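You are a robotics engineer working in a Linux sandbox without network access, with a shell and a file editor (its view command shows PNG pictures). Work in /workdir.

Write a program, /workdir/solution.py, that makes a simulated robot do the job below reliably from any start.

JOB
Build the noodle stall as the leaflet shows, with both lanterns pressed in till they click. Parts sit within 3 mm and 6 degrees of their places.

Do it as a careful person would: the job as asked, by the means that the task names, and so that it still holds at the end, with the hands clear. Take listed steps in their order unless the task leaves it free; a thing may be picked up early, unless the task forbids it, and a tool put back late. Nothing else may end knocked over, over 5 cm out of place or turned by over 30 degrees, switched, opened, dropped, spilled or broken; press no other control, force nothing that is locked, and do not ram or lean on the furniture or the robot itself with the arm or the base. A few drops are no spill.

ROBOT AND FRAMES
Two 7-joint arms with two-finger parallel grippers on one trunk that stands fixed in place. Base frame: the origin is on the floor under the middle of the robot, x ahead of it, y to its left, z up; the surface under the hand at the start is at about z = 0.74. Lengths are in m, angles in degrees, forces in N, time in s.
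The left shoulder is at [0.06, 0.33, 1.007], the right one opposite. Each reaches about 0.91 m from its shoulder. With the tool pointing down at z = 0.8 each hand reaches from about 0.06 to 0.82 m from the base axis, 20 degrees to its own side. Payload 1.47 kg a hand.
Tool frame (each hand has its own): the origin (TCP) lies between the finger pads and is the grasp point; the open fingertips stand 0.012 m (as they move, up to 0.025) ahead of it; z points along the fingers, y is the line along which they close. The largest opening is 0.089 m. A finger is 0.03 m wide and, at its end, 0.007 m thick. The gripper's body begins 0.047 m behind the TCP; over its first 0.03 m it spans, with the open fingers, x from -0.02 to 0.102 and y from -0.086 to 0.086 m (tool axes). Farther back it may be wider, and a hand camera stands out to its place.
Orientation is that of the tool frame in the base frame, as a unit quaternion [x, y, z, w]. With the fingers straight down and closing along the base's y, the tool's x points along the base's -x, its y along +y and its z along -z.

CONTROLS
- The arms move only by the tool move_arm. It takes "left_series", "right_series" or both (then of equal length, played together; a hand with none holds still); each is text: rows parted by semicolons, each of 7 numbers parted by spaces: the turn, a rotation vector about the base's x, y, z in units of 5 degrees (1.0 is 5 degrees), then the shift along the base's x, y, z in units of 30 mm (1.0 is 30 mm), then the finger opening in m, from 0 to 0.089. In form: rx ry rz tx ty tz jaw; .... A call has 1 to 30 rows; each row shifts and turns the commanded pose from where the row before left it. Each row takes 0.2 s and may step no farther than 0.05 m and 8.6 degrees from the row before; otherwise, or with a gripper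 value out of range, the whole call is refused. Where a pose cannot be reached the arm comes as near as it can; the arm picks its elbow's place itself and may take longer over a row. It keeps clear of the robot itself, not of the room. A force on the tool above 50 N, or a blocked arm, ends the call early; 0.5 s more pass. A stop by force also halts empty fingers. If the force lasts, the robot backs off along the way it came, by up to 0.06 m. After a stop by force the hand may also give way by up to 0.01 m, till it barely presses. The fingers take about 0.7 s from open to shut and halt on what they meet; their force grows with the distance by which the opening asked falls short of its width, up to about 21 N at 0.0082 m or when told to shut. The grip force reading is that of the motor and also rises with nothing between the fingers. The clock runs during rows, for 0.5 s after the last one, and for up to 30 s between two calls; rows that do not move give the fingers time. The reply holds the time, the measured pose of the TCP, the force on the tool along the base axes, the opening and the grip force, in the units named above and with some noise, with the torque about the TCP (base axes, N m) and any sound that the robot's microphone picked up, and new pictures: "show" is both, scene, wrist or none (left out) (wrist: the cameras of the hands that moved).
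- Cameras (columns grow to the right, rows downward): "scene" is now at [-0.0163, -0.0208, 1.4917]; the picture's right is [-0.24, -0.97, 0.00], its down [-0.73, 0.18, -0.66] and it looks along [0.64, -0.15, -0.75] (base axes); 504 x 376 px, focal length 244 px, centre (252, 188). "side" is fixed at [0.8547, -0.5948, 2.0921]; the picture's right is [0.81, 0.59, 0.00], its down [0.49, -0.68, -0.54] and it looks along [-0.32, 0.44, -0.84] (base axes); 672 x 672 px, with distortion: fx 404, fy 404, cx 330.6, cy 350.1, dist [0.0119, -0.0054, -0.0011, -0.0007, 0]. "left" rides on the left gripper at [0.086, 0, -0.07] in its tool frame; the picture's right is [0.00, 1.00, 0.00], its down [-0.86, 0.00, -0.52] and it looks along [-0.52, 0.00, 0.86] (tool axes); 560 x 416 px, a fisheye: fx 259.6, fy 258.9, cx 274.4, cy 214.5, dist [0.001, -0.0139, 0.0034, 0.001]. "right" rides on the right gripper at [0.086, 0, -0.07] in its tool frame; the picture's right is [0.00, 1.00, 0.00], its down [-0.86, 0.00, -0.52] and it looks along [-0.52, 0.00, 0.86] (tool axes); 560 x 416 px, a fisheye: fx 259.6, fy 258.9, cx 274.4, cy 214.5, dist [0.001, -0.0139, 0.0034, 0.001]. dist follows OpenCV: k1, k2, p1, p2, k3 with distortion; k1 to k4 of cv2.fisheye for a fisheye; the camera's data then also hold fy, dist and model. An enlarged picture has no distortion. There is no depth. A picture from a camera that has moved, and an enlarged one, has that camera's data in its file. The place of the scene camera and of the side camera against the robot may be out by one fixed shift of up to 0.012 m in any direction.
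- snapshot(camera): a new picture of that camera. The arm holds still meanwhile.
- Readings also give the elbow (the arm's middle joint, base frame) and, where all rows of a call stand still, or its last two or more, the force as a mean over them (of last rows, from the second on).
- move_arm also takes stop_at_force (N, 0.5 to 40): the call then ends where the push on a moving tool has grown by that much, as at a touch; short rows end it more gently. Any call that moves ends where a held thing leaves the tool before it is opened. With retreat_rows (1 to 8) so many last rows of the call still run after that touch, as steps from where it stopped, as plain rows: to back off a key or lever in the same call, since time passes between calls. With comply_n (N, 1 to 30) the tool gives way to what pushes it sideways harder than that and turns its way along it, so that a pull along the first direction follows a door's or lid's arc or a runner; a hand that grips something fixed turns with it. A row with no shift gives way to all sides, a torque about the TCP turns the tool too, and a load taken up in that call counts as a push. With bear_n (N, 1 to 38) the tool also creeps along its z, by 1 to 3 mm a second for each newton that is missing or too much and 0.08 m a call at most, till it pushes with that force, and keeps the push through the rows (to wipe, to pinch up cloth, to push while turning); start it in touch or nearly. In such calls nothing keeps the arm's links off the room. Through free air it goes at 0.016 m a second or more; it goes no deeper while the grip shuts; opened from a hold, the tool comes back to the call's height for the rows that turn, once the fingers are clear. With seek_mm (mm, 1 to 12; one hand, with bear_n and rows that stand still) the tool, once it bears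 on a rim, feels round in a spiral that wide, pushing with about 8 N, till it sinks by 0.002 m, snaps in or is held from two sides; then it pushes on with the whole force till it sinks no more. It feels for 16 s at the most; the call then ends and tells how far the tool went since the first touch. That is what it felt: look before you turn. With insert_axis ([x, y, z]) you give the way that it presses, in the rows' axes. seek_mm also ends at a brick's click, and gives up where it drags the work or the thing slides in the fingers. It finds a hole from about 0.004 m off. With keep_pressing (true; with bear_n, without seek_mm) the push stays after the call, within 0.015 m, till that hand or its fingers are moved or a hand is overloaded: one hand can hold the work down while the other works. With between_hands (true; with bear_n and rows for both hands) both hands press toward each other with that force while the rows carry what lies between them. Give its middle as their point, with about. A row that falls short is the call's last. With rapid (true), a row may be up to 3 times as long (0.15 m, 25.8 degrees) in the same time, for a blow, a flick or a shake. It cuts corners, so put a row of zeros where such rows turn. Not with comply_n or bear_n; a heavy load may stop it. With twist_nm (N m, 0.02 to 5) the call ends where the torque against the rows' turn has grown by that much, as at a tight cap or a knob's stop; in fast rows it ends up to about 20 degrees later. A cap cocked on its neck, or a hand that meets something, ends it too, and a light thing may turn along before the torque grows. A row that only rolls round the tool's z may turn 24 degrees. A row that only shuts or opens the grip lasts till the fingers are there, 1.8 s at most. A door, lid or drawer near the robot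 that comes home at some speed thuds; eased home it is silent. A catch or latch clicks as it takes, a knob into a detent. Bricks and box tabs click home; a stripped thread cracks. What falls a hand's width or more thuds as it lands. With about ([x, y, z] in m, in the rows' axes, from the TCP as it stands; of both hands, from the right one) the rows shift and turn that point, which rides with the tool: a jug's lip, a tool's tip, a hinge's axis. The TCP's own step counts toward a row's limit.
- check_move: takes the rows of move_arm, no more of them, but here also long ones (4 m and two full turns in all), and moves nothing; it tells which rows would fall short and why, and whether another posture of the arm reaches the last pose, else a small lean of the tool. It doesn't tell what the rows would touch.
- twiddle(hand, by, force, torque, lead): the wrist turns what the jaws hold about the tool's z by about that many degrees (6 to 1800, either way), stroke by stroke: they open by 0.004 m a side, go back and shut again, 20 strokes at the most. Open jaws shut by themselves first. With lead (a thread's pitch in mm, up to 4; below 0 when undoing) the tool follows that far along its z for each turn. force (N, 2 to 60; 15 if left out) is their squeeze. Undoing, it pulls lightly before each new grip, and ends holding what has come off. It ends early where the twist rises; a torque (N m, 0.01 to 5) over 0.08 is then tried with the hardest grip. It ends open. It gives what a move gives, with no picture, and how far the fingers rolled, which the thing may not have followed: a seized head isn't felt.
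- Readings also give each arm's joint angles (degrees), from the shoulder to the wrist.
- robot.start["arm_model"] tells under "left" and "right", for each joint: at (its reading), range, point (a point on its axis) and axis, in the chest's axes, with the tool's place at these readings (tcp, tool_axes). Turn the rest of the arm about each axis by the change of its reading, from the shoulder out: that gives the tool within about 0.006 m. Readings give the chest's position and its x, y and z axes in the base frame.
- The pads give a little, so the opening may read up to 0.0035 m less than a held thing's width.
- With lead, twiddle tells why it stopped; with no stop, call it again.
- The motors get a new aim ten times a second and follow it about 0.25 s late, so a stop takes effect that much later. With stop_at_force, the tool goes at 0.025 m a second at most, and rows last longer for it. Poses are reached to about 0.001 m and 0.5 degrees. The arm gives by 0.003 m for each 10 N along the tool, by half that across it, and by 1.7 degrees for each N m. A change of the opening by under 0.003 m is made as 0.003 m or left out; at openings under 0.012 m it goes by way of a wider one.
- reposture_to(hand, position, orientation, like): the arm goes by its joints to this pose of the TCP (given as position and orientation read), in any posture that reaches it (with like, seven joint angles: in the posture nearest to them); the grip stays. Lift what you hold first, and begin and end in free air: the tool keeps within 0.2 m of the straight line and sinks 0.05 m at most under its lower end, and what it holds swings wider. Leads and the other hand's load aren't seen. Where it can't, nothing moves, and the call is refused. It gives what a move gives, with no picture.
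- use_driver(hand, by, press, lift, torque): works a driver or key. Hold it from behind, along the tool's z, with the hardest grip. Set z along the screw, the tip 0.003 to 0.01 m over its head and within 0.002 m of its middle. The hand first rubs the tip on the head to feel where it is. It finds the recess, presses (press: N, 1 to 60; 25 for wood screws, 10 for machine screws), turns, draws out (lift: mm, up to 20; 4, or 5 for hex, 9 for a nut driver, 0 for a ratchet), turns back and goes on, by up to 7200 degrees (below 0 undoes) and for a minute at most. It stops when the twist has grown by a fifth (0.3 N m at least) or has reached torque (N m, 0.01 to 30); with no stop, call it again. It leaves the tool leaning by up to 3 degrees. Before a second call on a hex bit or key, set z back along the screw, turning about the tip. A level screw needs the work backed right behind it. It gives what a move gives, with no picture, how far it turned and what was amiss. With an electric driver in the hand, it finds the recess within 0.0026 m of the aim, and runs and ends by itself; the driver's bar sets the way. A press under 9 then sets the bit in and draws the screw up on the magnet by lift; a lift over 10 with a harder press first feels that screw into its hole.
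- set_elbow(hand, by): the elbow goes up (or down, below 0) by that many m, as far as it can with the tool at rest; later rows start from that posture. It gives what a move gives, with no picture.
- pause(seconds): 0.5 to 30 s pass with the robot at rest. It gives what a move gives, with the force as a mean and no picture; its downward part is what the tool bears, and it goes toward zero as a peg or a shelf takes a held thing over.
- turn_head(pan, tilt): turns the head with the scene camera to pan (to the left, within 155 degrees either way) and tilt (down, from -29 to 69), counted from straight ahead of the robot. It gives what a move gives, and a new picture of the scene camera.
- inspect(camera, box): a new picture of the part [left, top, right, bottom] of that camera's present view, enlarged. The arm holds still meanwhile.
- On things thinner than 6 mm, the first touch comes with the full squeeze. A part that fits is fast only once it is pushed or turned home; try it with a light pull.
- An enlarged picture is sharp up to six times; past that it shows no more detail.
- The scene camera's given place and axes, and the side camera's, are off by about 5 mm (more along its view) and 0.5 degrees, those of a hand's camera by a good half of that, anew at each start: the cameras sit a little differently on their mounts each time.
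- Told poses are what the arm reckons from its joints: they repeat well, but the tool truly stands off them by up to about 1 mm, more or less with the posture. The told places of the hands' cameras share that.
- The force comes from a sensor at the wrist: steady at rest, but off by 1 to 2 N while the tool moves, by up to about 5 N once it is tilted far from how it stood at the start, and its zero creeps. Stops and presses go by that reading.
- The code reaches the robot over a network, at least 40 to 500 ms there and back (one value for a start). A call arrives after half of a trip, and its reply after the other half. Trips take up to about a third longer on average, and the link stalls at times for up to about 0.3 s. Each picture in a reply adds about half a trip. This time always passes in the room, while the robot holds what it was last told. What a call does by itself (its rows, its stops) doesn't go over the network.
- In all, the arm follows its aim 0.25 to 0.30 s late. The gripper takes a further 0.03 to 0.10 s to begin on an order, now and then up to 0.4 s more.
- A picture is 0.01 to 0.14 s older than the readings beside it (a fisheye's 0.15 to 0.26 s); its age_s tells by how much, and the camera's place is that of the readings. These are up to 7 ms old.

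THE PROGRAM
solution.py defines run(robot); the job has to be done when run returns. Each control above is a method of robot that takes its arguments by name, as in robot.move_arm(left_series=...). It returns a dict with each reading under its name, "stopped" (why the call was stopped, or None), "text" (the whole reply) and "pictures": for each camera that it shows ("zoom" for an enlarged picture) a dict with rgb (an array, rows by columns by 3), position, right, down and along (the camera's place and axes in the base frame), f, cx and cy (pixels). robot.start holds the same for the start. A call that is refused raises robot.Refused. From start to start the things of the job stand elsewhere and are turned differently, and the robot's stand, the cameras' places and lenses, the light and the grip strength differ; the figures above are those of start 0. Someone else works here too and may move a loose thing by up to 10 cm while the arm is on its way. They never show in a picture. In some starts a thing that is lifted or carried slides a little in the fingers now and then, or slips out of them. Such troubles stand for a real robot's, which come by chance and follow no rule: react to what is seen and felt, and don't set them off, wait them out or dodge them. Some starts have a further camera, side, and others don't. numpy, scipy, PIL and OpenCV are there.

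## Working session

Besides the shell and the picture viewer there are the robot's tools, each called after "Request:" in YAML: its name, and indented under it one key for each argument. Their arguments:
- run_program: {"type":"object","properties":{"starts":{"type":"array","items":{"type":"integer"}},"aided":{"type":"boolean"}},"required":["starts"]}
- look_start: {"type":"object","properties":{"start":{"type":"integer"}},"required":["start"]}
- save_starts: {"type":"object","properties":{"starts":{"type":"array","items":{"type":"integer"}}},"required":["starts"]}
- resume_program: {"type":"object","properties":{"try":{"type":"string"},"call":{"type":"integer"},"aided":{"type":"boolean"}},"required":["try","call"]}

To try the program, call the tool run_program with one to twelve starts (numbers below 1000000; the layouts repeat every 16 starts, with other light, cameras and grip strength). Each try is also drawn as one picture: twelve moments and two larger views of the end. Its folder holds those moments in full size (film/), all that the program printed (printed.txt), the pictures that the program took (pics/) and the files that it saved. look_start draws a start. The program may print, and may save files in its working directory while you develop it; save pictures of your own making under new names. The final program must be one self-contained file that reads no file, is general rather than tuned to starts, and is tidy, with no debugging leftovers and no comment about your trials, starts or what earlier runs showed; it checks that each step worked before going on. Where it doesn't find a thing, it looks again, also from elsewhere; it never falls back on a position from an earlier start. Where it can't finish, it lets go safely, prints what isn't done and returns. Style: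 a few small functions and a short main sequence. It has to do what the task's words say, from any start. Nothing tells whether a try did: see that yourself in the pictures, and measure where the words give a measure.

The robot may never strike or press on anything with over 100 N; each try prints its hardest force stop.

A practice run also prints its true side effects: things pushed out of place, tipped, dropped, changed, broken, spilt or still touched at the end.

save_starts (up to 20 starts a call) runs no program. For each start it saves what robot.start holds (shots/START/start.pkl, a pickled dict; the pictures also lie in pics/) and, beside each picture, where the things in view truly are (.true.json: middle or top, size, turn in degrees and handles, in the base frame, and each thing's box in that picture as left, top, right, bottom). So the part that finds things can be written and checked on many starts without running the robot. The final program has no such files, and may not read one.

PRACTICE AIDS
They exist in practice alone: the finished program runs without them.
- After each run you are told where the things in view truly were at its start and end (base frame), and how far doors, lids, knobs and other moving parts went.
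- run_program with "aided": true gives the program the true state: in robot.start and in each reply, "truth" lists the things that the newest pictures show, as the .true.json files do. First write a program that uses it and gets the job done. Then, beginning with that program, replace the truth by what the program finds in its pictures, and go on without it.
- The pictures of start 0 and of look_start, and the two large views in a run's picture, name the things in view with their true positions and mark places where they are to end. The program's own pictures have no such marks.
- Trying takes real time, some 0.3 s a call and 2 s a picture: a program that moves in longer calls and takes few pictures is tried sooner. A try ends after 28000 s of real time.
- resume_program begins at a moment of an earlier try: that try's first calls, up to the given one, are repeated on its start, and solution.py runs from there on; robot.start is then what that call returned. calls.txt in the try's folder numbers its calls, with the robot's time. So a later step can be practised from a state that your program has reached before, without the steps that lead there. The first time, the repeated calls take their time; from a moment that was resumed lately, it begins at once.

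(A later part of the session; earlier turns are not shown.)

```bash
cd /workdir; sed -n '473,596p' runs/050_start96/debug.txt | grep -v REFUSED | cut -c1-240; echo; grep -n "STEP\|find#\|TROUBLE" runs/050_start99/debug.txt | head -40 | cut -c1-130
```

```text
[1589|941] STEP roof [  0.   0. 133.] tilt 0.0 yaw 0.0
[1589|941]   plan roof [ 22.1 310.1 -17.3] tilt 0.2 yaw 95.3 cost 8.2 final False 3s
[1611|949]   fit#509 roof [314] 0.85 moved [1.6 1.3 0.6] [ 0.2 -0.6 -1.1]
[1611|949]   fit#510 roof [314] 0.99 moved [3.1 0.2 0.6] [-0.1  0.8 -0. ]
[1618|953]     shut left 14.0 [ 27.2 311.8  43.2] tilt 0.4 yaw 4.0 roll -26 f [-1.3 -0.2 -0.7]
[1626|956]       joints left [ -2.  46.  30.  78. -24.  61. -57.]
[1630|959]     lower 16.0 F6: went 16.0 hit False f [-0.6 -0.5 -1.7] [ -0.4 275.  -11.3] tilt 0.4 yaw -0.0
[1632|960]     lower 16.0 F4: went 4.8 hit True f [-1.  -0.4 -0.4] [ -0.3 274.8 -16.1] tilt 0.4 yaw -0.0
[1650|966]       off by [ 0.47  2.01 -0.29] [-26.8, 20.3, 41.5, 107.5, 8.5, 40.1, -54.0]
[1650|967]   find#21 roof 315 [ -0.5 274.8 -15.9] tilt 0.0 yaw -0.1
[1675|974]       off by [ 3.05 -0.9   0.5 ] [6.0, 64.9, 46.6, 57.9, -17.6, 53.4, 123.0]
[1676|976]   fit#511 roof [316] 0.92 moved [ 2.1 -2.3 -1. ] [-0.  -0.1 -0. ]
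[1683|980]     shut right 14.0 [  1.7 262.5  42.7] tilt 29.9 yaw -89.8 roll 116 f [-0.6 -0.3  1.5]
[1692|983]       off by [-6.38  0.11 -0.1 ] [-22.7, 34.1, 39.5, 79.3, 8.7, 68.2, 96.6]
[1692|983]       joints right [-23.  34.  40.  79.   9.  68.  97.]
[1692|987]   fit#515 roof [317, 318, 319, 320] 0.37 moved [ 0.7 -0.6  2.5] [-0.7  0.3 -0.3]
[1692|987]   fit#516 roof [317, 318, 319, 320] 0.39 moved [0.3 0.  1.4] [ 0.9 -0.5 -1.1]
[1692|987]   fit#517 roof [319, 320] 0.90 moved [ -0.7  -0.4 -12.2] [-14.7  -0.1  -0.1]
[1692|987]   fit#518 roof [317, 318, 319, 320] 0.77 moved [ 0.2 -0.6 -0.8] [ 0.2  0.  -0.2]
[1692|987]   fit#519 roof [319, 320] 0.89 moved [ -0.7  -0.5 -12.2] [-14.7  -0.1  -0.1]
[1692|987]   fit#520 roof [317, 318, 319, 320] 0.76 moved [ 0.2 -0.7 -0.8] [ 0.2  0.1 -0.2]
[1692|987]   fit#521 roof [319, 320] 0.89 moved [-0.7 -0.4 -5.2] [-14.7  -0.1  -0.1]
[1692|987]   fit#522 roof [317, 318, 319, 320] 0.77 moved [ 0.3 -0.6 -0.8] [ 0.2  0.  -0.2]
[1692|987]   fit#523 roof [319, 320] 0.88 moved [-0.8 -0.5  1.8] [-14.7  -0.1  -0.2]
[1692|987]   fit#524 roof [317, 318, 319, 320] 0.76 moved [ 0.2 -0.7 -0.8] [ 0.1  0.1 -0.1]
[1692|987]   fit#525 roof [319, 320] 0.76 moved [-0.1 -1.1  7.8] [-14.  -0.   0.]
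[1692|987]   fit#527 roof [319, 320] 0.31 moved [-0.3 -2.   0.3] [-1.6  1.7  1.2]
[1692|987]   fit#528 roof [317, 318, 319, 320] 0.37 moved [0.1 0.4 0.3] [-2.6 -0.2  0.9]
[1692|987]   fit#529 gable beam [317, 318, 319, 320] 0.28 moved [ 0.4 -0.5 -0.9] [0.1 0.4 0.7]
[1692|987]   fit#530 gable beam [317, 318, 319, 320] 0.59 moved [-2.1 -0.9 -0.6] [-0.   1.1 -0.9]
[1692|987]   sight foot [ -7.7  -11.22  20.51] rot [-14.56  -0.19  -0.39] | seat [ 1.02 -0.28  0.75]
[1698|989]     lower 0.0 F6: went -0.0 hit False f [-0.9 -0.2  0.2] [  0.6  -0.8 156.6] tilt 0.4 yaw 0.0
[1708|994]     lower 26.8 F6: went 16.0 hit True f [-1.  -0.4  2. ] [  1.7  -0.6 140.6] tilt 0.3 yaw -0.5
[1712|997]       relax from f [-0.8 -0.5  7. ] went [-0.2 -0.2  0.1] [ 0.03  0.18 -0.01]
[1712|997]     press (7,) went [0.1 0.2 0. ] f [-0.6 -0.3  1.6] [  1.8  -0.3 140.6] tilt 0.3 yaw -0.5
[1714|1000]   fit#531 base [321, 322] 0.32 moved [-0.1  1.   0.2] [-0. -0.  0.]
[1714|1002]   fit#534 roof [321, 322, 323, 324] 0.82 moved [0.  0.6 0.7] [5.4 0.4 0.2]
[1714|1002]   fit#536 gable beam [321, 322, 323, 324] 0.29 moved [-0.2  0.5 -0.4] [-0.1 -0.2  0.4]
[1714|1002]   fit#537 gable beam [321, 322, 323, 324] 0.53 moved [-0.3  0.4 -0.3] [-0.1  0.1 -0.4]
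[1714|1002]   sight foot [ 0.23  3.88 27.46] rot [ 5.38 -0.03 -0.06] | seat [ 1.02 -0.28  0.75]
[1718|1004]     lower 2.2 F6: went 2.6 hit False f [-1.2 -0.6  0. ] [ -0.1  -0.9 157. ] tilt 0.5 yaw -0.1
[1728|1009]     lower 26.6 F6: went 15.8 hit True f [-1.  -0.5  1.7] [  1.   -0.1 140.6] tilt 0.5 yaw -0.1
[1733|1013]       relax from f [-1.1 -0.6  6.9] went [-0.31 -0.39  0.9 ] [-0.43  0.13 -0.13]
[1733|1013]     press (7,) went [-0.41 -0.39  0.7 ] f [-1.  -0.2 -0.1] [  0.6  -0.9 141.3] tilt 0.3 yaw -0.2
[1735|1018]   fit#540 roof [325, 326, 327, 328] 0.80 moved [0.4 0.6 0.9] [ 5.2 -0.1  0.2]
[1735|1018]   fit#542 gable beam [325, 326, 327, 328] 0.30 moved [-1.   0.6  0.1] [0.1 0.1 0.7]
[1735|1018]   fit#543 gable beam [325, 326, 327, 328] 0.54 moved [ 0.7 -0.2 -0.9] [-0.3 -0.1 -1. ]
[1735|1018]   sight foot [-0.39  3.89 26.86] rot [5.36 0.07 0.17] | seat [ 1.02 -0.28  0.75]
[1739|1020]     lower 2.7 F6: went 3.2 hit False f [-1.3 -0.2  0.1] [  0.2  -0.  156.7] tilt 0.2 yaw 0.1
[1745|1022]     lower 27.0 F6: went 16.2 hit True f [-1.1 -0.5  1.6] [  0.3   0.5 140.6] tilt 0.4 yaw 0.1
[1750|1025]       relax from f [-1.2 -0.6  6.8] went [-0.3  -0.19  0.1 ] [-0.  0.  0.]
[1750|1025]     press (7,) went [-0.2 -0.1 -0. ] f [-1.1 -0.4  1.4] [  0.3   0.  140.6] tilt 0.1 yaw 0.0
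[1752|1030]   fit#546 roof [329, 330, 331, 332] 0.86 moved [-0.5  0.4  0.8] [ 5.4 -0.  -0.1]
[1752|1030]   fit#548 gable beam [329, 330, 331, 332] 0.36 moved [-1.4 -0.2  0.5] [ 0.1 -0.1 -0.6]
[1752|1030]   fit#549 gable beam [329, 330, 331, 332] 0.64 moved [-2.2 -1.4  0.9] [-0.2  0.4 -1.4]
[1752|1030]   sight foot [-0.71  5.7  26.33] rot [ 5.56  0.38 -0.31] | seat [-0.09 -0.99  1.17]
[1756|1032]     lower 2.3 F6: went 2.9 hit False f [-1.1 -0.5  0. ] [  0.7  -0.6 157. ] tilt 0.3 yaw -0.2
[1765|1037]     lower 26.9 F6: went 17.0 hit True f [-1.  -0.7  1.8] [  0.7  -0.4 140.2] tilt 0.6 yaw -0.1
[1770|1040]       relax from f [-1.3 -0.9  6.2] went [-0.41 -0.29  0.1 ] [0.1  0.06 0.1 ]
[1770|1040]     press (7,) went [-0.3   0.01 -0.  ] f [-1.1 -0.6  1.4] [  0.4  -0.5 140.2] tilt 0.5 yaw -0.1
[1772|1045]   fit#552 roof [333, 334, 335, 336] 0.83 moved [-0.   0.6  0.9] [ 5.  0. -0.]
[1772|1045]   fit#554 gable beam [333, 334, 335, 336] 0.79 moved [-0.4 -1.1 -0.4] [-0.6 -0.3  2. ]
[1772|1045]   fit#555 gable beam [333, 334, 335, 336] 0.76 moved [ 1.3  0.2 -1. ] [ 0.6 -0.4  2. ]
[1772|1045]   sight foot [-0.21  5.13 27.91] rot [ 5.44 -0.03 -0.57] | seat [ 0.33 -1.48  0.5 ]
[1776|1047]     lower 3.8 F6: went 4.1 hit False f [-1.1 -0.6 -0.2] [ -1.5  -1.5 156.3] tilt 0.6 yaw 0.6
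[1785|1050]     lower 26.9 F6: went 23.5 hit False f [-1.3 -0.5  4.3] [ -0.9  -1.5 132.9] tilt 0.0 yaw 0.5
[1785|1054]   fit#561 gable beam [337, 338, 339, 340] 0.76 moved [-0.3 -0.5 -0.3] [-0.1 -0.2 -0.5]
[1785|1054]   sight foot [-0.59  0.44 -0.44] rot [ 0.08 -0.16  0.03] | seat [ 0.19 -1.55  0.34]
[1793|1062]   fit#564 roof [341, 342, 343, 344] 0.90 moved [0.2 1.  0.2] [-0.   0.1 -0.2]
[1793|1062]   DONE roof foot [-0.3  -0.15  0.07] rot [ 0.06 -0.07  0.2 ]
[1793|1062] STEP sign [  0.    0.  174.3] tilt 0.0 yaw 0.0
[1800|1064]       off by [ 6.58  4.96 -0.42] [21.9, 36.5, 30.8, 95.9, -14.3, 45.9, 144.8]
[1800|1065]   fit#565 sign [345] 0.63 moved [2.6 0.4 0.8] [-0.4 -0.  -1.2]
[1800|1065]   fit#566 sign [345] 0.65 moved [ 0.1 -0.5  0.5] [-0.3 -0.5  0. ]
[1800|1065]   fit#567 sign [345] 0.89 moved [ 6.5  3.1 -3.5] [-1.1 -0.3 -1.1]
[1814|1068]   find#22 sign 346 False
[1830|1070]       off by [-0.44  2.57 -0.41] [22.2, 40.9, 55.1, 78.8, -45.6, 80.9, -41.2]
[1831|1072]   find#23 sign 347 False
[1847|1075]   find#24 sign 348 False
[1854|1077]       off by [ 1.84  1.52 -0.98] [39.4, 21.9, 23.0, 98.4, -37.2, 54.3, 79.3]
[1854|1078]   find#25 sign 349 False
[1860|1080]       off by [-1.63 -5.18  0.69] [14.5, 41.2, 25.3, 75.2, -6.3, 43.9, 78.2]
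[1860|1081]   find#26 sign 350 False
[1867|1083]       off by [-3.29  4.59 -0.61] [22.4, -3.4, 22.2, 127.6, -28.6, 52.6, 90.7]
[1867|1084]   find#27 sign 351 False
[1874|1086]       off by [ 1.92 -4.24  0.43] [24.2, 32.8, 21.1, 89.5, -58.9, 60.4, 41.1]
[1874|1087]   find#28 sign 352 False
[1881|1089]       off by [-7.47  4.12 -0.4 ] [-0.5, -17.2, 4.9, 139.5, -6.9, 47.4, 37.6]
[1881|1090]   find#29 sign 353 False
[1887|1092]       off by [-0.66 -5.12  1.4 ] [-7.9, 22.4, -0.1, 99.0, 23.2, 40.7, 35.4]
[1887|1093]   find#30 sign 354 False
[1894|1095]       off by [-4.67  4.3  -1.03] [-12.8, -2.4, -12.8, 124.3, -9.1, 49.3, 38.7]
[1894|1096]   find#31 sign 355 False
[1900|1098]       off by [-1.   -4.62  0.67] [-26.7, 42.1, -6.8, 66.7, 30.1, 61.8, 30.1]
[1900|1099]   find#32 sign 356 False

18:[162|79]   find#0 roof 20 [  5.8 274.9 -18.5] tilt 0.2 yaw -0.0
19:[162|79]   find#1 counter block 20 [-150.1    4.9  -17.5] tilt 0.7 yaw -0.0
20:[162|79]   find#2 gable beam 20 [ -59.9 -224.9  -17.2] tilt 0.3 yaw -0.1
21:[162|79]   find#3 gable beam 20 [-204.6 -219.5  -16.6] tilt 0.3 yaw -5.4
22:[162|79]   find#4 lantern 20 [  -6.4 -355.9  -10.2] tilt 84.9 yaw -0.3
23:[162|79]   find#5 lantern 20 [-146.4 -372.4  -13. ] tilt 82.1 yaw 79.6
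24:[162|79]   find#6 stool 20 [  -4.5 -244.1  -16.6] tilt 0.9 yaw -6.8
25:[162|79]   find#7 stool 20 [-108.3 -421.6  -20.5] tilt 78.3 yaw -134.5
26:[162|79]   find#8 stool 20 [ 106.3 -270.6  -25.5] tilt 2.1 yaw 3.9
27:[162|79]   find#9 pot 20 [-226.6 -335.2  -16.6] tilt 1.5 yaw 17.4
28:[162|79] STEP counter block [-48.   0. -12.] tilt 0.0 yaw -0.0
39:[235|115] STEP stool [-87.   0. -12.] tilt 0.0 yaw -0.0
50:[285|148] STEP stool [-87.  46. -12.] tilt 0.0 yaw -0.0
61:[332|182] STEP stool [-87. -46. -12.] tilt 0.0 yaw -0.0
70:[380|204]   find#10 stool 61 [-127.1 -116.6  -12.6] tilt 77.9 yaw 95.7
84:[428|239] STEP menu wall [ 48.   0. -12.] tilt 0.0 yaw -0.0
88:[448|246]   find#11 menu wall 76 [-113.6  301.6  -18.4] tilt 0.4 yaw -0.0
100:[490|281] STEP window wall [  5. -80. -12.] tilt 0.0 yaw 90.0
121:[540|320] STEP window wall [  5.  80. -12.] tilt 0.0 yaw 90.0
275:[782|466] STEP post [ 48.  80. -12.] tilt 0.0 yaw -0.0
285:[817|475]   find#12 post 154 False
286:[829|478]   find#13 post 155 False
288:[845|481]   find#14 post 156 False
289:[850|484]   find#15 post 157 [  68.4 -335.7  -16.9] tilt 3.5 yaw 0.9
310:[919|526] STEP post [ 48. -80. -12.] tilt 0.0 yaw -0.0
315:[943|533]   find#16 post 177 False
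316:[955|536]   find#17 post 178 False
318:[971|539]   find#18 post 179 False
320:[978|542]   find#19 post 180 False
322:[985|545]   find#20 post 181 False
323:[994|549]   find#21 post 182 False
325:[1002|552]   find#22 post 183 False
326:[1014|557]   find#23 post 184 [ 157.1 -166.9   -4.9] tilt 87.7 yaw 123.2
341:[1064|593] STEP post [-48.  80. -12.] tilt 0.0 yaw -0.0
358:[1114|631] STEP post [-48. -80. -12.] tilt 0.0 yaw -0.0
361:[1123|633]   TROUBLE the right arm did not get through
364:[1152|638]   TROUBLE the right arm did not get through
369:[1184|643]   TROUBLE the right arm did not get through
385:[1224|654]   find#24 post 220 False
387:[1232|657]   find#25 post 221 False
```

```bash
cd /workdir; sed -n '121,345p' runs/050_start99/debug.txt | grep -v "fit#.*window" | cut -c1-200
```

```text
[540|320] STEP window wall [  5.  80. -12.] tilt 0.0 yaw 90.0
[556|328]     shut right 3.9 [-163.   347.8   56.6] tilt 11.4 yaw 90.4 roll -16 f [-0.2 -0.2  0. ]
[564|331]       joints right [ 29.  17.  11. 100. -12.  56.  46.]
[564|335]   sight foot [ -1.67   0.36 123.79] rot [0.23 1.38 0.06] | seat 
[572|337]     lower 96.9 F6: went 96.0 hit False f [-0.5  0.1  0.7] [ 4.8 80.3 15.5] tilt 2.4 yaw -90.0
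[572|341]   sight foot [ 0.09  0.17 27.88] rot [-0.16  2.47 -0.96] | seat 
[576|343]     lower 10.4 F6: went 10.4 hit False f [-0.2  0.2  0.4] [ 4.7 80.1  5.7] tilt 2.5 yaw -90.0
[583|348]     lower 20.7 F6: went 3.1 hit True f [-0.4 -0.2  0.2] [ 6.7 81.1  1.6] tilt 1.9 yaw -89.9
[587|351]       relax from f [-1.4 -0.2  6.8] went [-1.1 -1.9 -1.3] [ 0.01  0.47 -0.11]
[587|351]     press (7,) went [-1.7 -1.5 -1.9] f [-0.3 -0.2  0.1] [ 4.8 79.3 -0.3] tilt 2.0 yaw -90.0
[600|352]     !  | the right tool went since the first touch: [-0.0035, -0.0092, -0.0004]
[603|355]       relax from f [ 1.8 -1.3  4.4] went [0.  0.1 0. ] [-0.1   0.12 -0.12]
[603|355]     seek (3, 6) went [ -3.51  -8.48 -10.81] f [1.3 0.1 1.1] [  2.   71.  -11.1] tilt 1.5 yaw -92.9
[603|357]   fit#141 base [116, 117] 0.34 moved [-3.7 -2.7 -0.2] [ 0.   0.  -1.2]
[603|358]     corrected left [ 4.01  6.14 -1.14] [-0.07  0.01  1.16]
[603|359]   sight foot [ 7.09 -8.97 -0.46] rot [ 0.19 -5.23 -3.43] | seat 
[608|362]   fit#158 base [120, 121] 0.43 moved [-5.  -6.8 -0.7] [-0.   0.  -0.8]
[608|363]   fit#159 base [122] 0.41 moved [1.8 1.7 0.1] [-0.1 -0.  -0.5]
[608|364]   sight foot [-12.69  -7.69  17.91] rot [ 1.4   6.98 -2.9 ] | seat 
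[613|366]     lower 1.5 F6: went 0.8 hit False f [-0.1  0.   0.4] [ 3.6 80.1  5.3] tilt 2.8 yaw -90.4
[618|369]     lower 21.2 F6: went 4.9 hit True f [-0.9 -0.2  1.3] [ 5.4 80.1  0.3] tilt 2.4 yaw -89.9
[623|373]       relax from f [-1.6 -0.6  7.5] went [-1.1 -0.4  0.2] [-0.1  -0.   -0.13]
[623|373]     press (7,) went [-0.5 -0.2 -0. ] f [0.1 0.3 1.3] [ 4.1 79.9  0.4] tilt 3.0 yaw -89.8
[641|374]     !  | the right tool went since the first touch: [0.0006, -0.0038, -0.0001]
[644|377]       relax from f [0.7 1.2 5.8] went [-1.8  0.1 -0.2] [-0.11  0.12  0.91]
[644|377]     seek (3, 6) went [-1.   -3.6  -0.61] f [-0.8 -0.3  0.9] [ 3.1 76.1 -0.2] tilt 3.0 yaw -89.8
[645|380]   fit#175 base [124, 125] 0.29 moved [-4.6 -3.8 -0.5] [-0.  -0.  -0.2]
[645|382]   sight foot [-5.79 -4.01 18.03] rot [-0.01  5.48  0.07] | seat 
[651|384]     lower 0.8 F6: went 1.1 hit False f [-0.2  0.1  0.6] [ 5.3 80.2  4.7] tilt 2.5 yaw -89.8
[655|386]     lower 20.8 F6: went 5.8 hit True f [-1.1 -0.2  1.2] [ 5.6 80.6 -1. ] tilt 2.5 yaw -89.8
[659|389]       relax from f [ 0.2 -0.3  7.3] went [-1.1 -1.3  0.1] [-0.11  0.11 -0.02]
[659|389]     press (7,) went [ 0.2 -1.4 -0.5] f [-0.5 -0.4  1.6] [ 4.5 79.4 -1.4] tilt 3.4 yaw -89.9
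[676|390]     !  | the right tool went since the first touch: [0.0008, 0.0023, -0.0004]
[679|392]       relax from f [-4.  -1.9  7.2] went [-0.7 -1.   0.5] [ 0.38 -0.45 -0.99]
[679|392]     seek (3, 6) went [0.4 1.6 0. ] f [-0.3  0.2  1.2] [ 5.  80.9 -1.4] tilt 3.3 yaw -88.5
[680|395]   fit#192 base [128, 129] 0.31 moved [-3.6 -3.8  0.7] [-0.   0.  -0.2]
[680|397]   sight foot [ 0.59  0.19 19.18] rot [-0.5   0.06  2.6 ] | seat 
[685|399]     lower 2.3 F6: went 2.4 hit False f [0.1 0.  0.6] [ 4.3 79.4  5.1] tilt 2.5 yaw -90.1
[693|404]     lower 21.8 F6: went 9.2 hit True f [-0.3 -0.5  1. ] [ 5.8 79.7 -3.4] tilt 2.6 yaw -90.2
[698|408]       relax from f [ 0.  -0.2  7. ] went [-2.3 -1.4 -0.3] [-0.4   0.58 -0.51]
[698|408]     press (7,) went [-1.6 -1.  -0.5] f [-0.3  0.3  1.3] [ 3.1 77.9 -3.8] tilt 3.4 yaw -90.4
[700|411]   fit#209 base [132, 133] 0.36 moved [-3.8 -1.9 -0.4] [ 0.  -0.   0.1]
[700|413]   sight foot [ 1.02 -1.43 21.67] rot [-0.37  0.75 -0.18] | seat 
[706|415]     lower 4.2 F6: went 4.2 hit False f [-0.3  0.2  0.6] [ 5.7 82.4  5.5] tilt 2.4 yaw -90.0
[708|417]       off by [1.4  0.72 0.98] [31.5, 26.2, 7.5, 104.8, -15.9, 41.6, 49.5]
[714|420]     lower 21.5 F6: went 8.4 hit True f [-0.3  0.   1.2] [ 5.6 82.  -3. ] tilt 2.0 yaw -89.9
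[719|424]       relax from f [-1.3 -0.9  7.2] went [-1.4 -1.1  0.2] [-0.45  0.57 -0.05]
[719|424]     press (7,) went [-1.3 -0.7 -0.1] f [-0.2 -0.1  1.7] [ 4.  80.9 -3. ] tilt 2.2 yaw -90.0
[721|427]   fit#226 base [136, 137] 0.43 moved [-4.4 -0.5 -0.3] [-0.   0.  -0.5]
[721|429]   sight foot [-1.58  0.18 20.44] rot [-0.09  1.94 -0.07] | seat 
[727|431]     lower 3.3 F6: went 3.8 hit False f [0.2 0.3 0.5] [ 5.4 78.5  4.7] tilt 2.4 yaw -90.1
[734|436]     lower 21.1 F6: went 7.5 hit True f [-0.5  0.3  1.3] [ 5.5 78.6 -2.4] tilt 2.1 yaw -89.6
[740|440]       relax from f [-1.3 -0.6  7.2] went [-0.8 -1.3  0.2] [-0.    0.34  0.  ]
[740|440]     press (7,) went [-0.6 -0.8 -0.1] f [-0.1  0.6  1.5] [ 4.9 77.8 -2.5] tilt 2.1 yaw -89.6
[757|441]     !  | the right tool went since the first touch: [0.0006, -0.0032, -0.0003]
[760|444]       relax from f [1.1 0.8 5. ] went [-0.2 -0.9  0.4] [0.07 0.45 0.47]
[760|444]     seek (3, 6) went [ 0.7  -3.7  -0.01] f [-0.2  0.7  1.6] [ 5.4 74.6 -2.5] tilt 2.2 yaw -89.7
[762|447]     corrected right [4.56 7.38 0.22] [ 0.06 -0.05  1.7 ]
[762|449]   sight foot [13.72  1.57 22.42] rot [0.17 0.61 1.61] | seat 
[768|451]     lower 5.8 F6: went 6.3 hit False f [-0.1  0.1  0.4] [ 4.7 79.7  4.1] tilt 2.5 yaw -90.2
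[774|454]     lower 21.4 F6: went 16.0 hit True f [ 0.2 -0.1  1.2] [  5.   80.  -10.6] tilt 2.5 yaw -90.2
[774|458]   sight foot [-0.2   0.05  1.45] rot [-0.19  2.46 -0.79] | seat 
[782|466]   DONE window wall foot [-1.29 -0.13  1.03] rot [1.32 2.25 0.9 ]
[782|466] STEP post [ 48.  80. -12.] tilt 0.0 yaw -0.0
[797|468]       off by [ 9.28  0.9  -1.78] [-0.3, 13.8, 6.0, 110.5, -2.1, 55.2, -51.8]
[797|469]   fit#269 post [152] 0.42 moved [ 3.4 -0.7  0.1] [ 0.4 -0.3 -0.1]
[797|469]   fit#270 post [152] 0.48 moved [ 1.5 -0.7  0.1] [ 0.2 -0.1 -0. ]
[797|469]   fit#271 post [152] 0.83 moved [10.3  8.5  0.8] [ 0.2 -0.1  4. ]
[806|471]       off by [ 2.97  0.12 -0.7 ] [-7.8, 13.1, -0.4, 111.2, 0.0, 55.6, -51.7]
[806|472]   fit#273 post [153] 0.38 moved [ 0.4 -2.6  0.1] [-0.4  0.4  0. ]
[806|472]   fit#274 post [153] 0.40 moved [-0.2 -0.2 -0.2] [-0.2  0.2  0. ]
[806|472]   fit#275 post [153] 0.43 moved [-1.1 -3.7 -1.3] [-0.1  0.1 -2.5]
[806|472]   fit#276 post [153] 0.43 moved [-0.4 -0.5 -0.4] [-0.1  0.1 -0.1]
[817|475]   find#12 post 154 False
[829|478]   find#13 post 155 False
[845|480]       off by [ 2.06 -0.84  1.09] [-9.1, 15.5, -11.2, 100.5, 15.3, 69.4, 50.8]
[845|481]   find#14 post 156 False
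[850|484]   find#15 post 157 [  68.4 -335.7  -16.9] tilt 3.5 yaw 0.9
[864|486]       off by [-6.69 -1.56  0.  ] [3.9, 12.6, 8.4, 112.0, -2.6, 54.9, -44.9]
[864|487]   fit#277 post [158] 0.39 moved [ 2.6 -1.5  0.4] [ 0.3 -0.1 -0. ]
[864|487]   fit#278 post [158] 0.39 moved [0.2 0.3 0.4] [ 0.3 -0.1 -0.1]
[864|487]   fit#279 post [158] 0.83 moved [8.2 8.7 0.5] [ 0.3 -0.1 -3.2]
[874|489]       off by [1.77 0.31 0.32] [-0.2, 14.4, 6.7, 109.1, -1.8, 56.2, -55.6]
[874|490]   fit#281 post [159] 0.82 moved [-0.1  0.3 -0.7] [ 0.1 -0.1 -0.1]
[881|494]     shut right 12.0 [  68.5 -209.7   94.8] tilt 1.3 yaw 63.8 roll -56 f [-0.1 -0.2  0.7]
[890|497]       off by [-9.02  0.01  0.42] [21.3, 29.9, 19.4, 74.3, -9.4, 77.1, -48.0]
[890|497]       joints right [ 21.  30.  19.  74.  -9.  77. -48.]
[890|501]   fit#286 post [160, 161, 162, 163] 0.82 moved [ 0.5 -0.5  0.3] [-1.  -0.3 -0.1]
[890|501]   sight foot [ -8.35  -1.76 122.93] rot [-0.7  -0.07  0.09] | seat 
[898|503]     lower 95.8 F6: went 96.1 hit False f [ 0.1 -0.4  0.5] [48.3 80.  14.8] tilt 0.2 yaw 30.2
[898|507]   fit#292 post [164, 165, 166, 167] 0.79 moved [-0.5  0.4  0.1] [-0.2 -0.3 -0.2]
[898|507]   sight foot [-0.03  0.2  27.1 ] rot [-0.44  0.1  -0.12] | seat 
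[902|509]     lower 10.3 F6: went 10.7 hit False f [-0.1 -0.1  0.5] [48.6 79.6  4.8] tilt 0.5 yaw 30.4
[911|514]     lower 20.9 F6: went 16.3 hit True f [0.2 0.2 0.7] [ 48.   80.4 -11.4] tilt 0.4 yaw 29.8
[911|518]   fit#296 post [168, 169, 170, 171] 0.76 moved [ 0.1 -0.7 -0.8] [0.4 0.2 0. ]
[911|518]   sight foot [-0.07  0.72 -0.06] rot [ 0.71 -0.18  0.08] | seat 
[919|526]   fit#301 post [172, 173, 174, 175] 0.88 moved [0.2 1.  0.9] [-0.7  0.1 -0. ]
[919|526]   DONE post foot [-0.01  0.47  0.79] rot [ 0.04 -0.09  0.06]
[919|526] STEP post [ 48. -80. -12.] tilt 0.0 yaw -0.0
[932|530]   fit#302 post [176] 0.12 moved [-1.   0.9 -0.1] [ 0.2  0.4 -0. ]
[932|530]   fit#303 post [176] 0.16 moved [-1.5  0.2  0. ] [-0.2 -0.2 -0. ]
[932|530]   fit#304 post [176] 0.37 moved [ 3.1 -4.8 -0.3] [-0.9  0.5 -0.4]
[932|530]   fit#305 post [176] 0.37 moved [-0.  -0.   0.2] [-0.  0. -0.]
[943|533]   find#16 post 177 False
[955|536]   find#17 post 178 False
[971|538]       off by [ 2.6  -0.32 -0.14] [-3.6, 21.2, -8.7, 92.1, 12.7, 75.7, 45.9]
[971|539]   find#18 post 179 False
[978|541]       off by [-5.45 -0.51  0.18] [13.6, 5.3, 0.7, 115.6, -10.5, 50.5, 52.1]
[978|542]   find#19 post 180 False
[985|544]       off by [ 9.49  1.05 -0.24] [-13.6, 35.6, -13.6, 70.4, 14.5, 85.2, 48.7]
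[985|545]   find#20 post 181 False
[994|549]   find#21 post 182 False
[1002|551]       off by [ 9.31  0.07 -1.31] [-15.5, -18.1, -24.0, 136.8, 2.4, 67.7, 52.4]
[1002|552]   find#22 post 183 False
[1014|557]   find#23 post 184 [ 157.1 -166.9   -4.9] tilt 87.7 yaw 123.2
[1025|559]       off by [ 8.4   2.97 -0.21] [6.5, 16.7, 4.9, 106.2, -0.9, 57.4, 106.3]
[1025|560]   fit#306 post [185] 0.87 moved [ 0.6 -0.4  0.9] [-0.2  0.2 -0.3]
[1033|564]     shut right 12.0 [  63.6 -163.8   97. ] tilt 0.4 yaw -93.6 roll 107 f [-0.6 -0.1  0.8]
[1039|567]       off by [-1.88 -0.6  -0.48] [12.2, 11.8, 7.8, 99.1, -1.5, 68.9, 112.0]
[1039|567]       joints right [ 12.  12.   8.  99.  -2.  69. 112.]
[1039|571]   fit#311 post [186, 187, 188, 189] 0.81 moved [ 1.1  0.2 -0.9] [-0.4  0.3  0.3]
[1039|571]   sight foot [ -1.46  -0.7  119.44] rot [-0.43  0.2   0.07] | seat 
[1046|573]     lower 92.5 F6: went 93.0 hit False f [-0.1  0.   0.3] [ 47.5 -80.1  14.5] tilt 0.2 yaw 0.1
[1046|577]   fit#316 post [190, 191, 192, 193] 0.80 moved [-0.5  0.2  0.3] [ 0.  -0.1  0.5]
[1046|577]   sight foot [-0.41  0.07 26.81] rot [0.08 0.06 0.03] | seat 
[1050|579]     lower 10.3 F6: went 10.9 hit False f [-0.1  0.   0.5] [ 47.8 -79.7   4. ] tilt 0.0 yaw 0.2
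[1057|581]     lower 20.2 F6: went 16.4 hit True f [-0.5 -0.2  1.1] [ 47.9 -79.6 -12.2] tilt 0.0 yaw 0.2
[1057|585]   sight foot [-0.38 -0.   -0.05] rot [-0.11  0.27  0.07] | seat 
[1064|593]   DONE post foot [-0.23  1.43 -0.25] rot [0.38 0.1  0.02]
[1064|593] STEP post [-48.  80. -12.] tilt 0.0 yaw -0.0
[1071|595]       off by [ 7.55  1.56 -1.15] [-5.0, 15.4, -5.0, 108.2, 6.0, 56.6, 92.3]
[1071|596]   fit#327 post [202] 0.59 moved [ 0.7  2.4 -1. ] [-0.1 -0.2  0.2]
[1071|596]   fit#328 post [202] 0.70 moved [ 0.8  3.1 -2. ] [-0.8  0.5 -0.6]
[1071|596]   fit#329 post [202] 0.73 moved [ 1.6  6.3 -1.3] [-1.4  0.5 -1.5]
```

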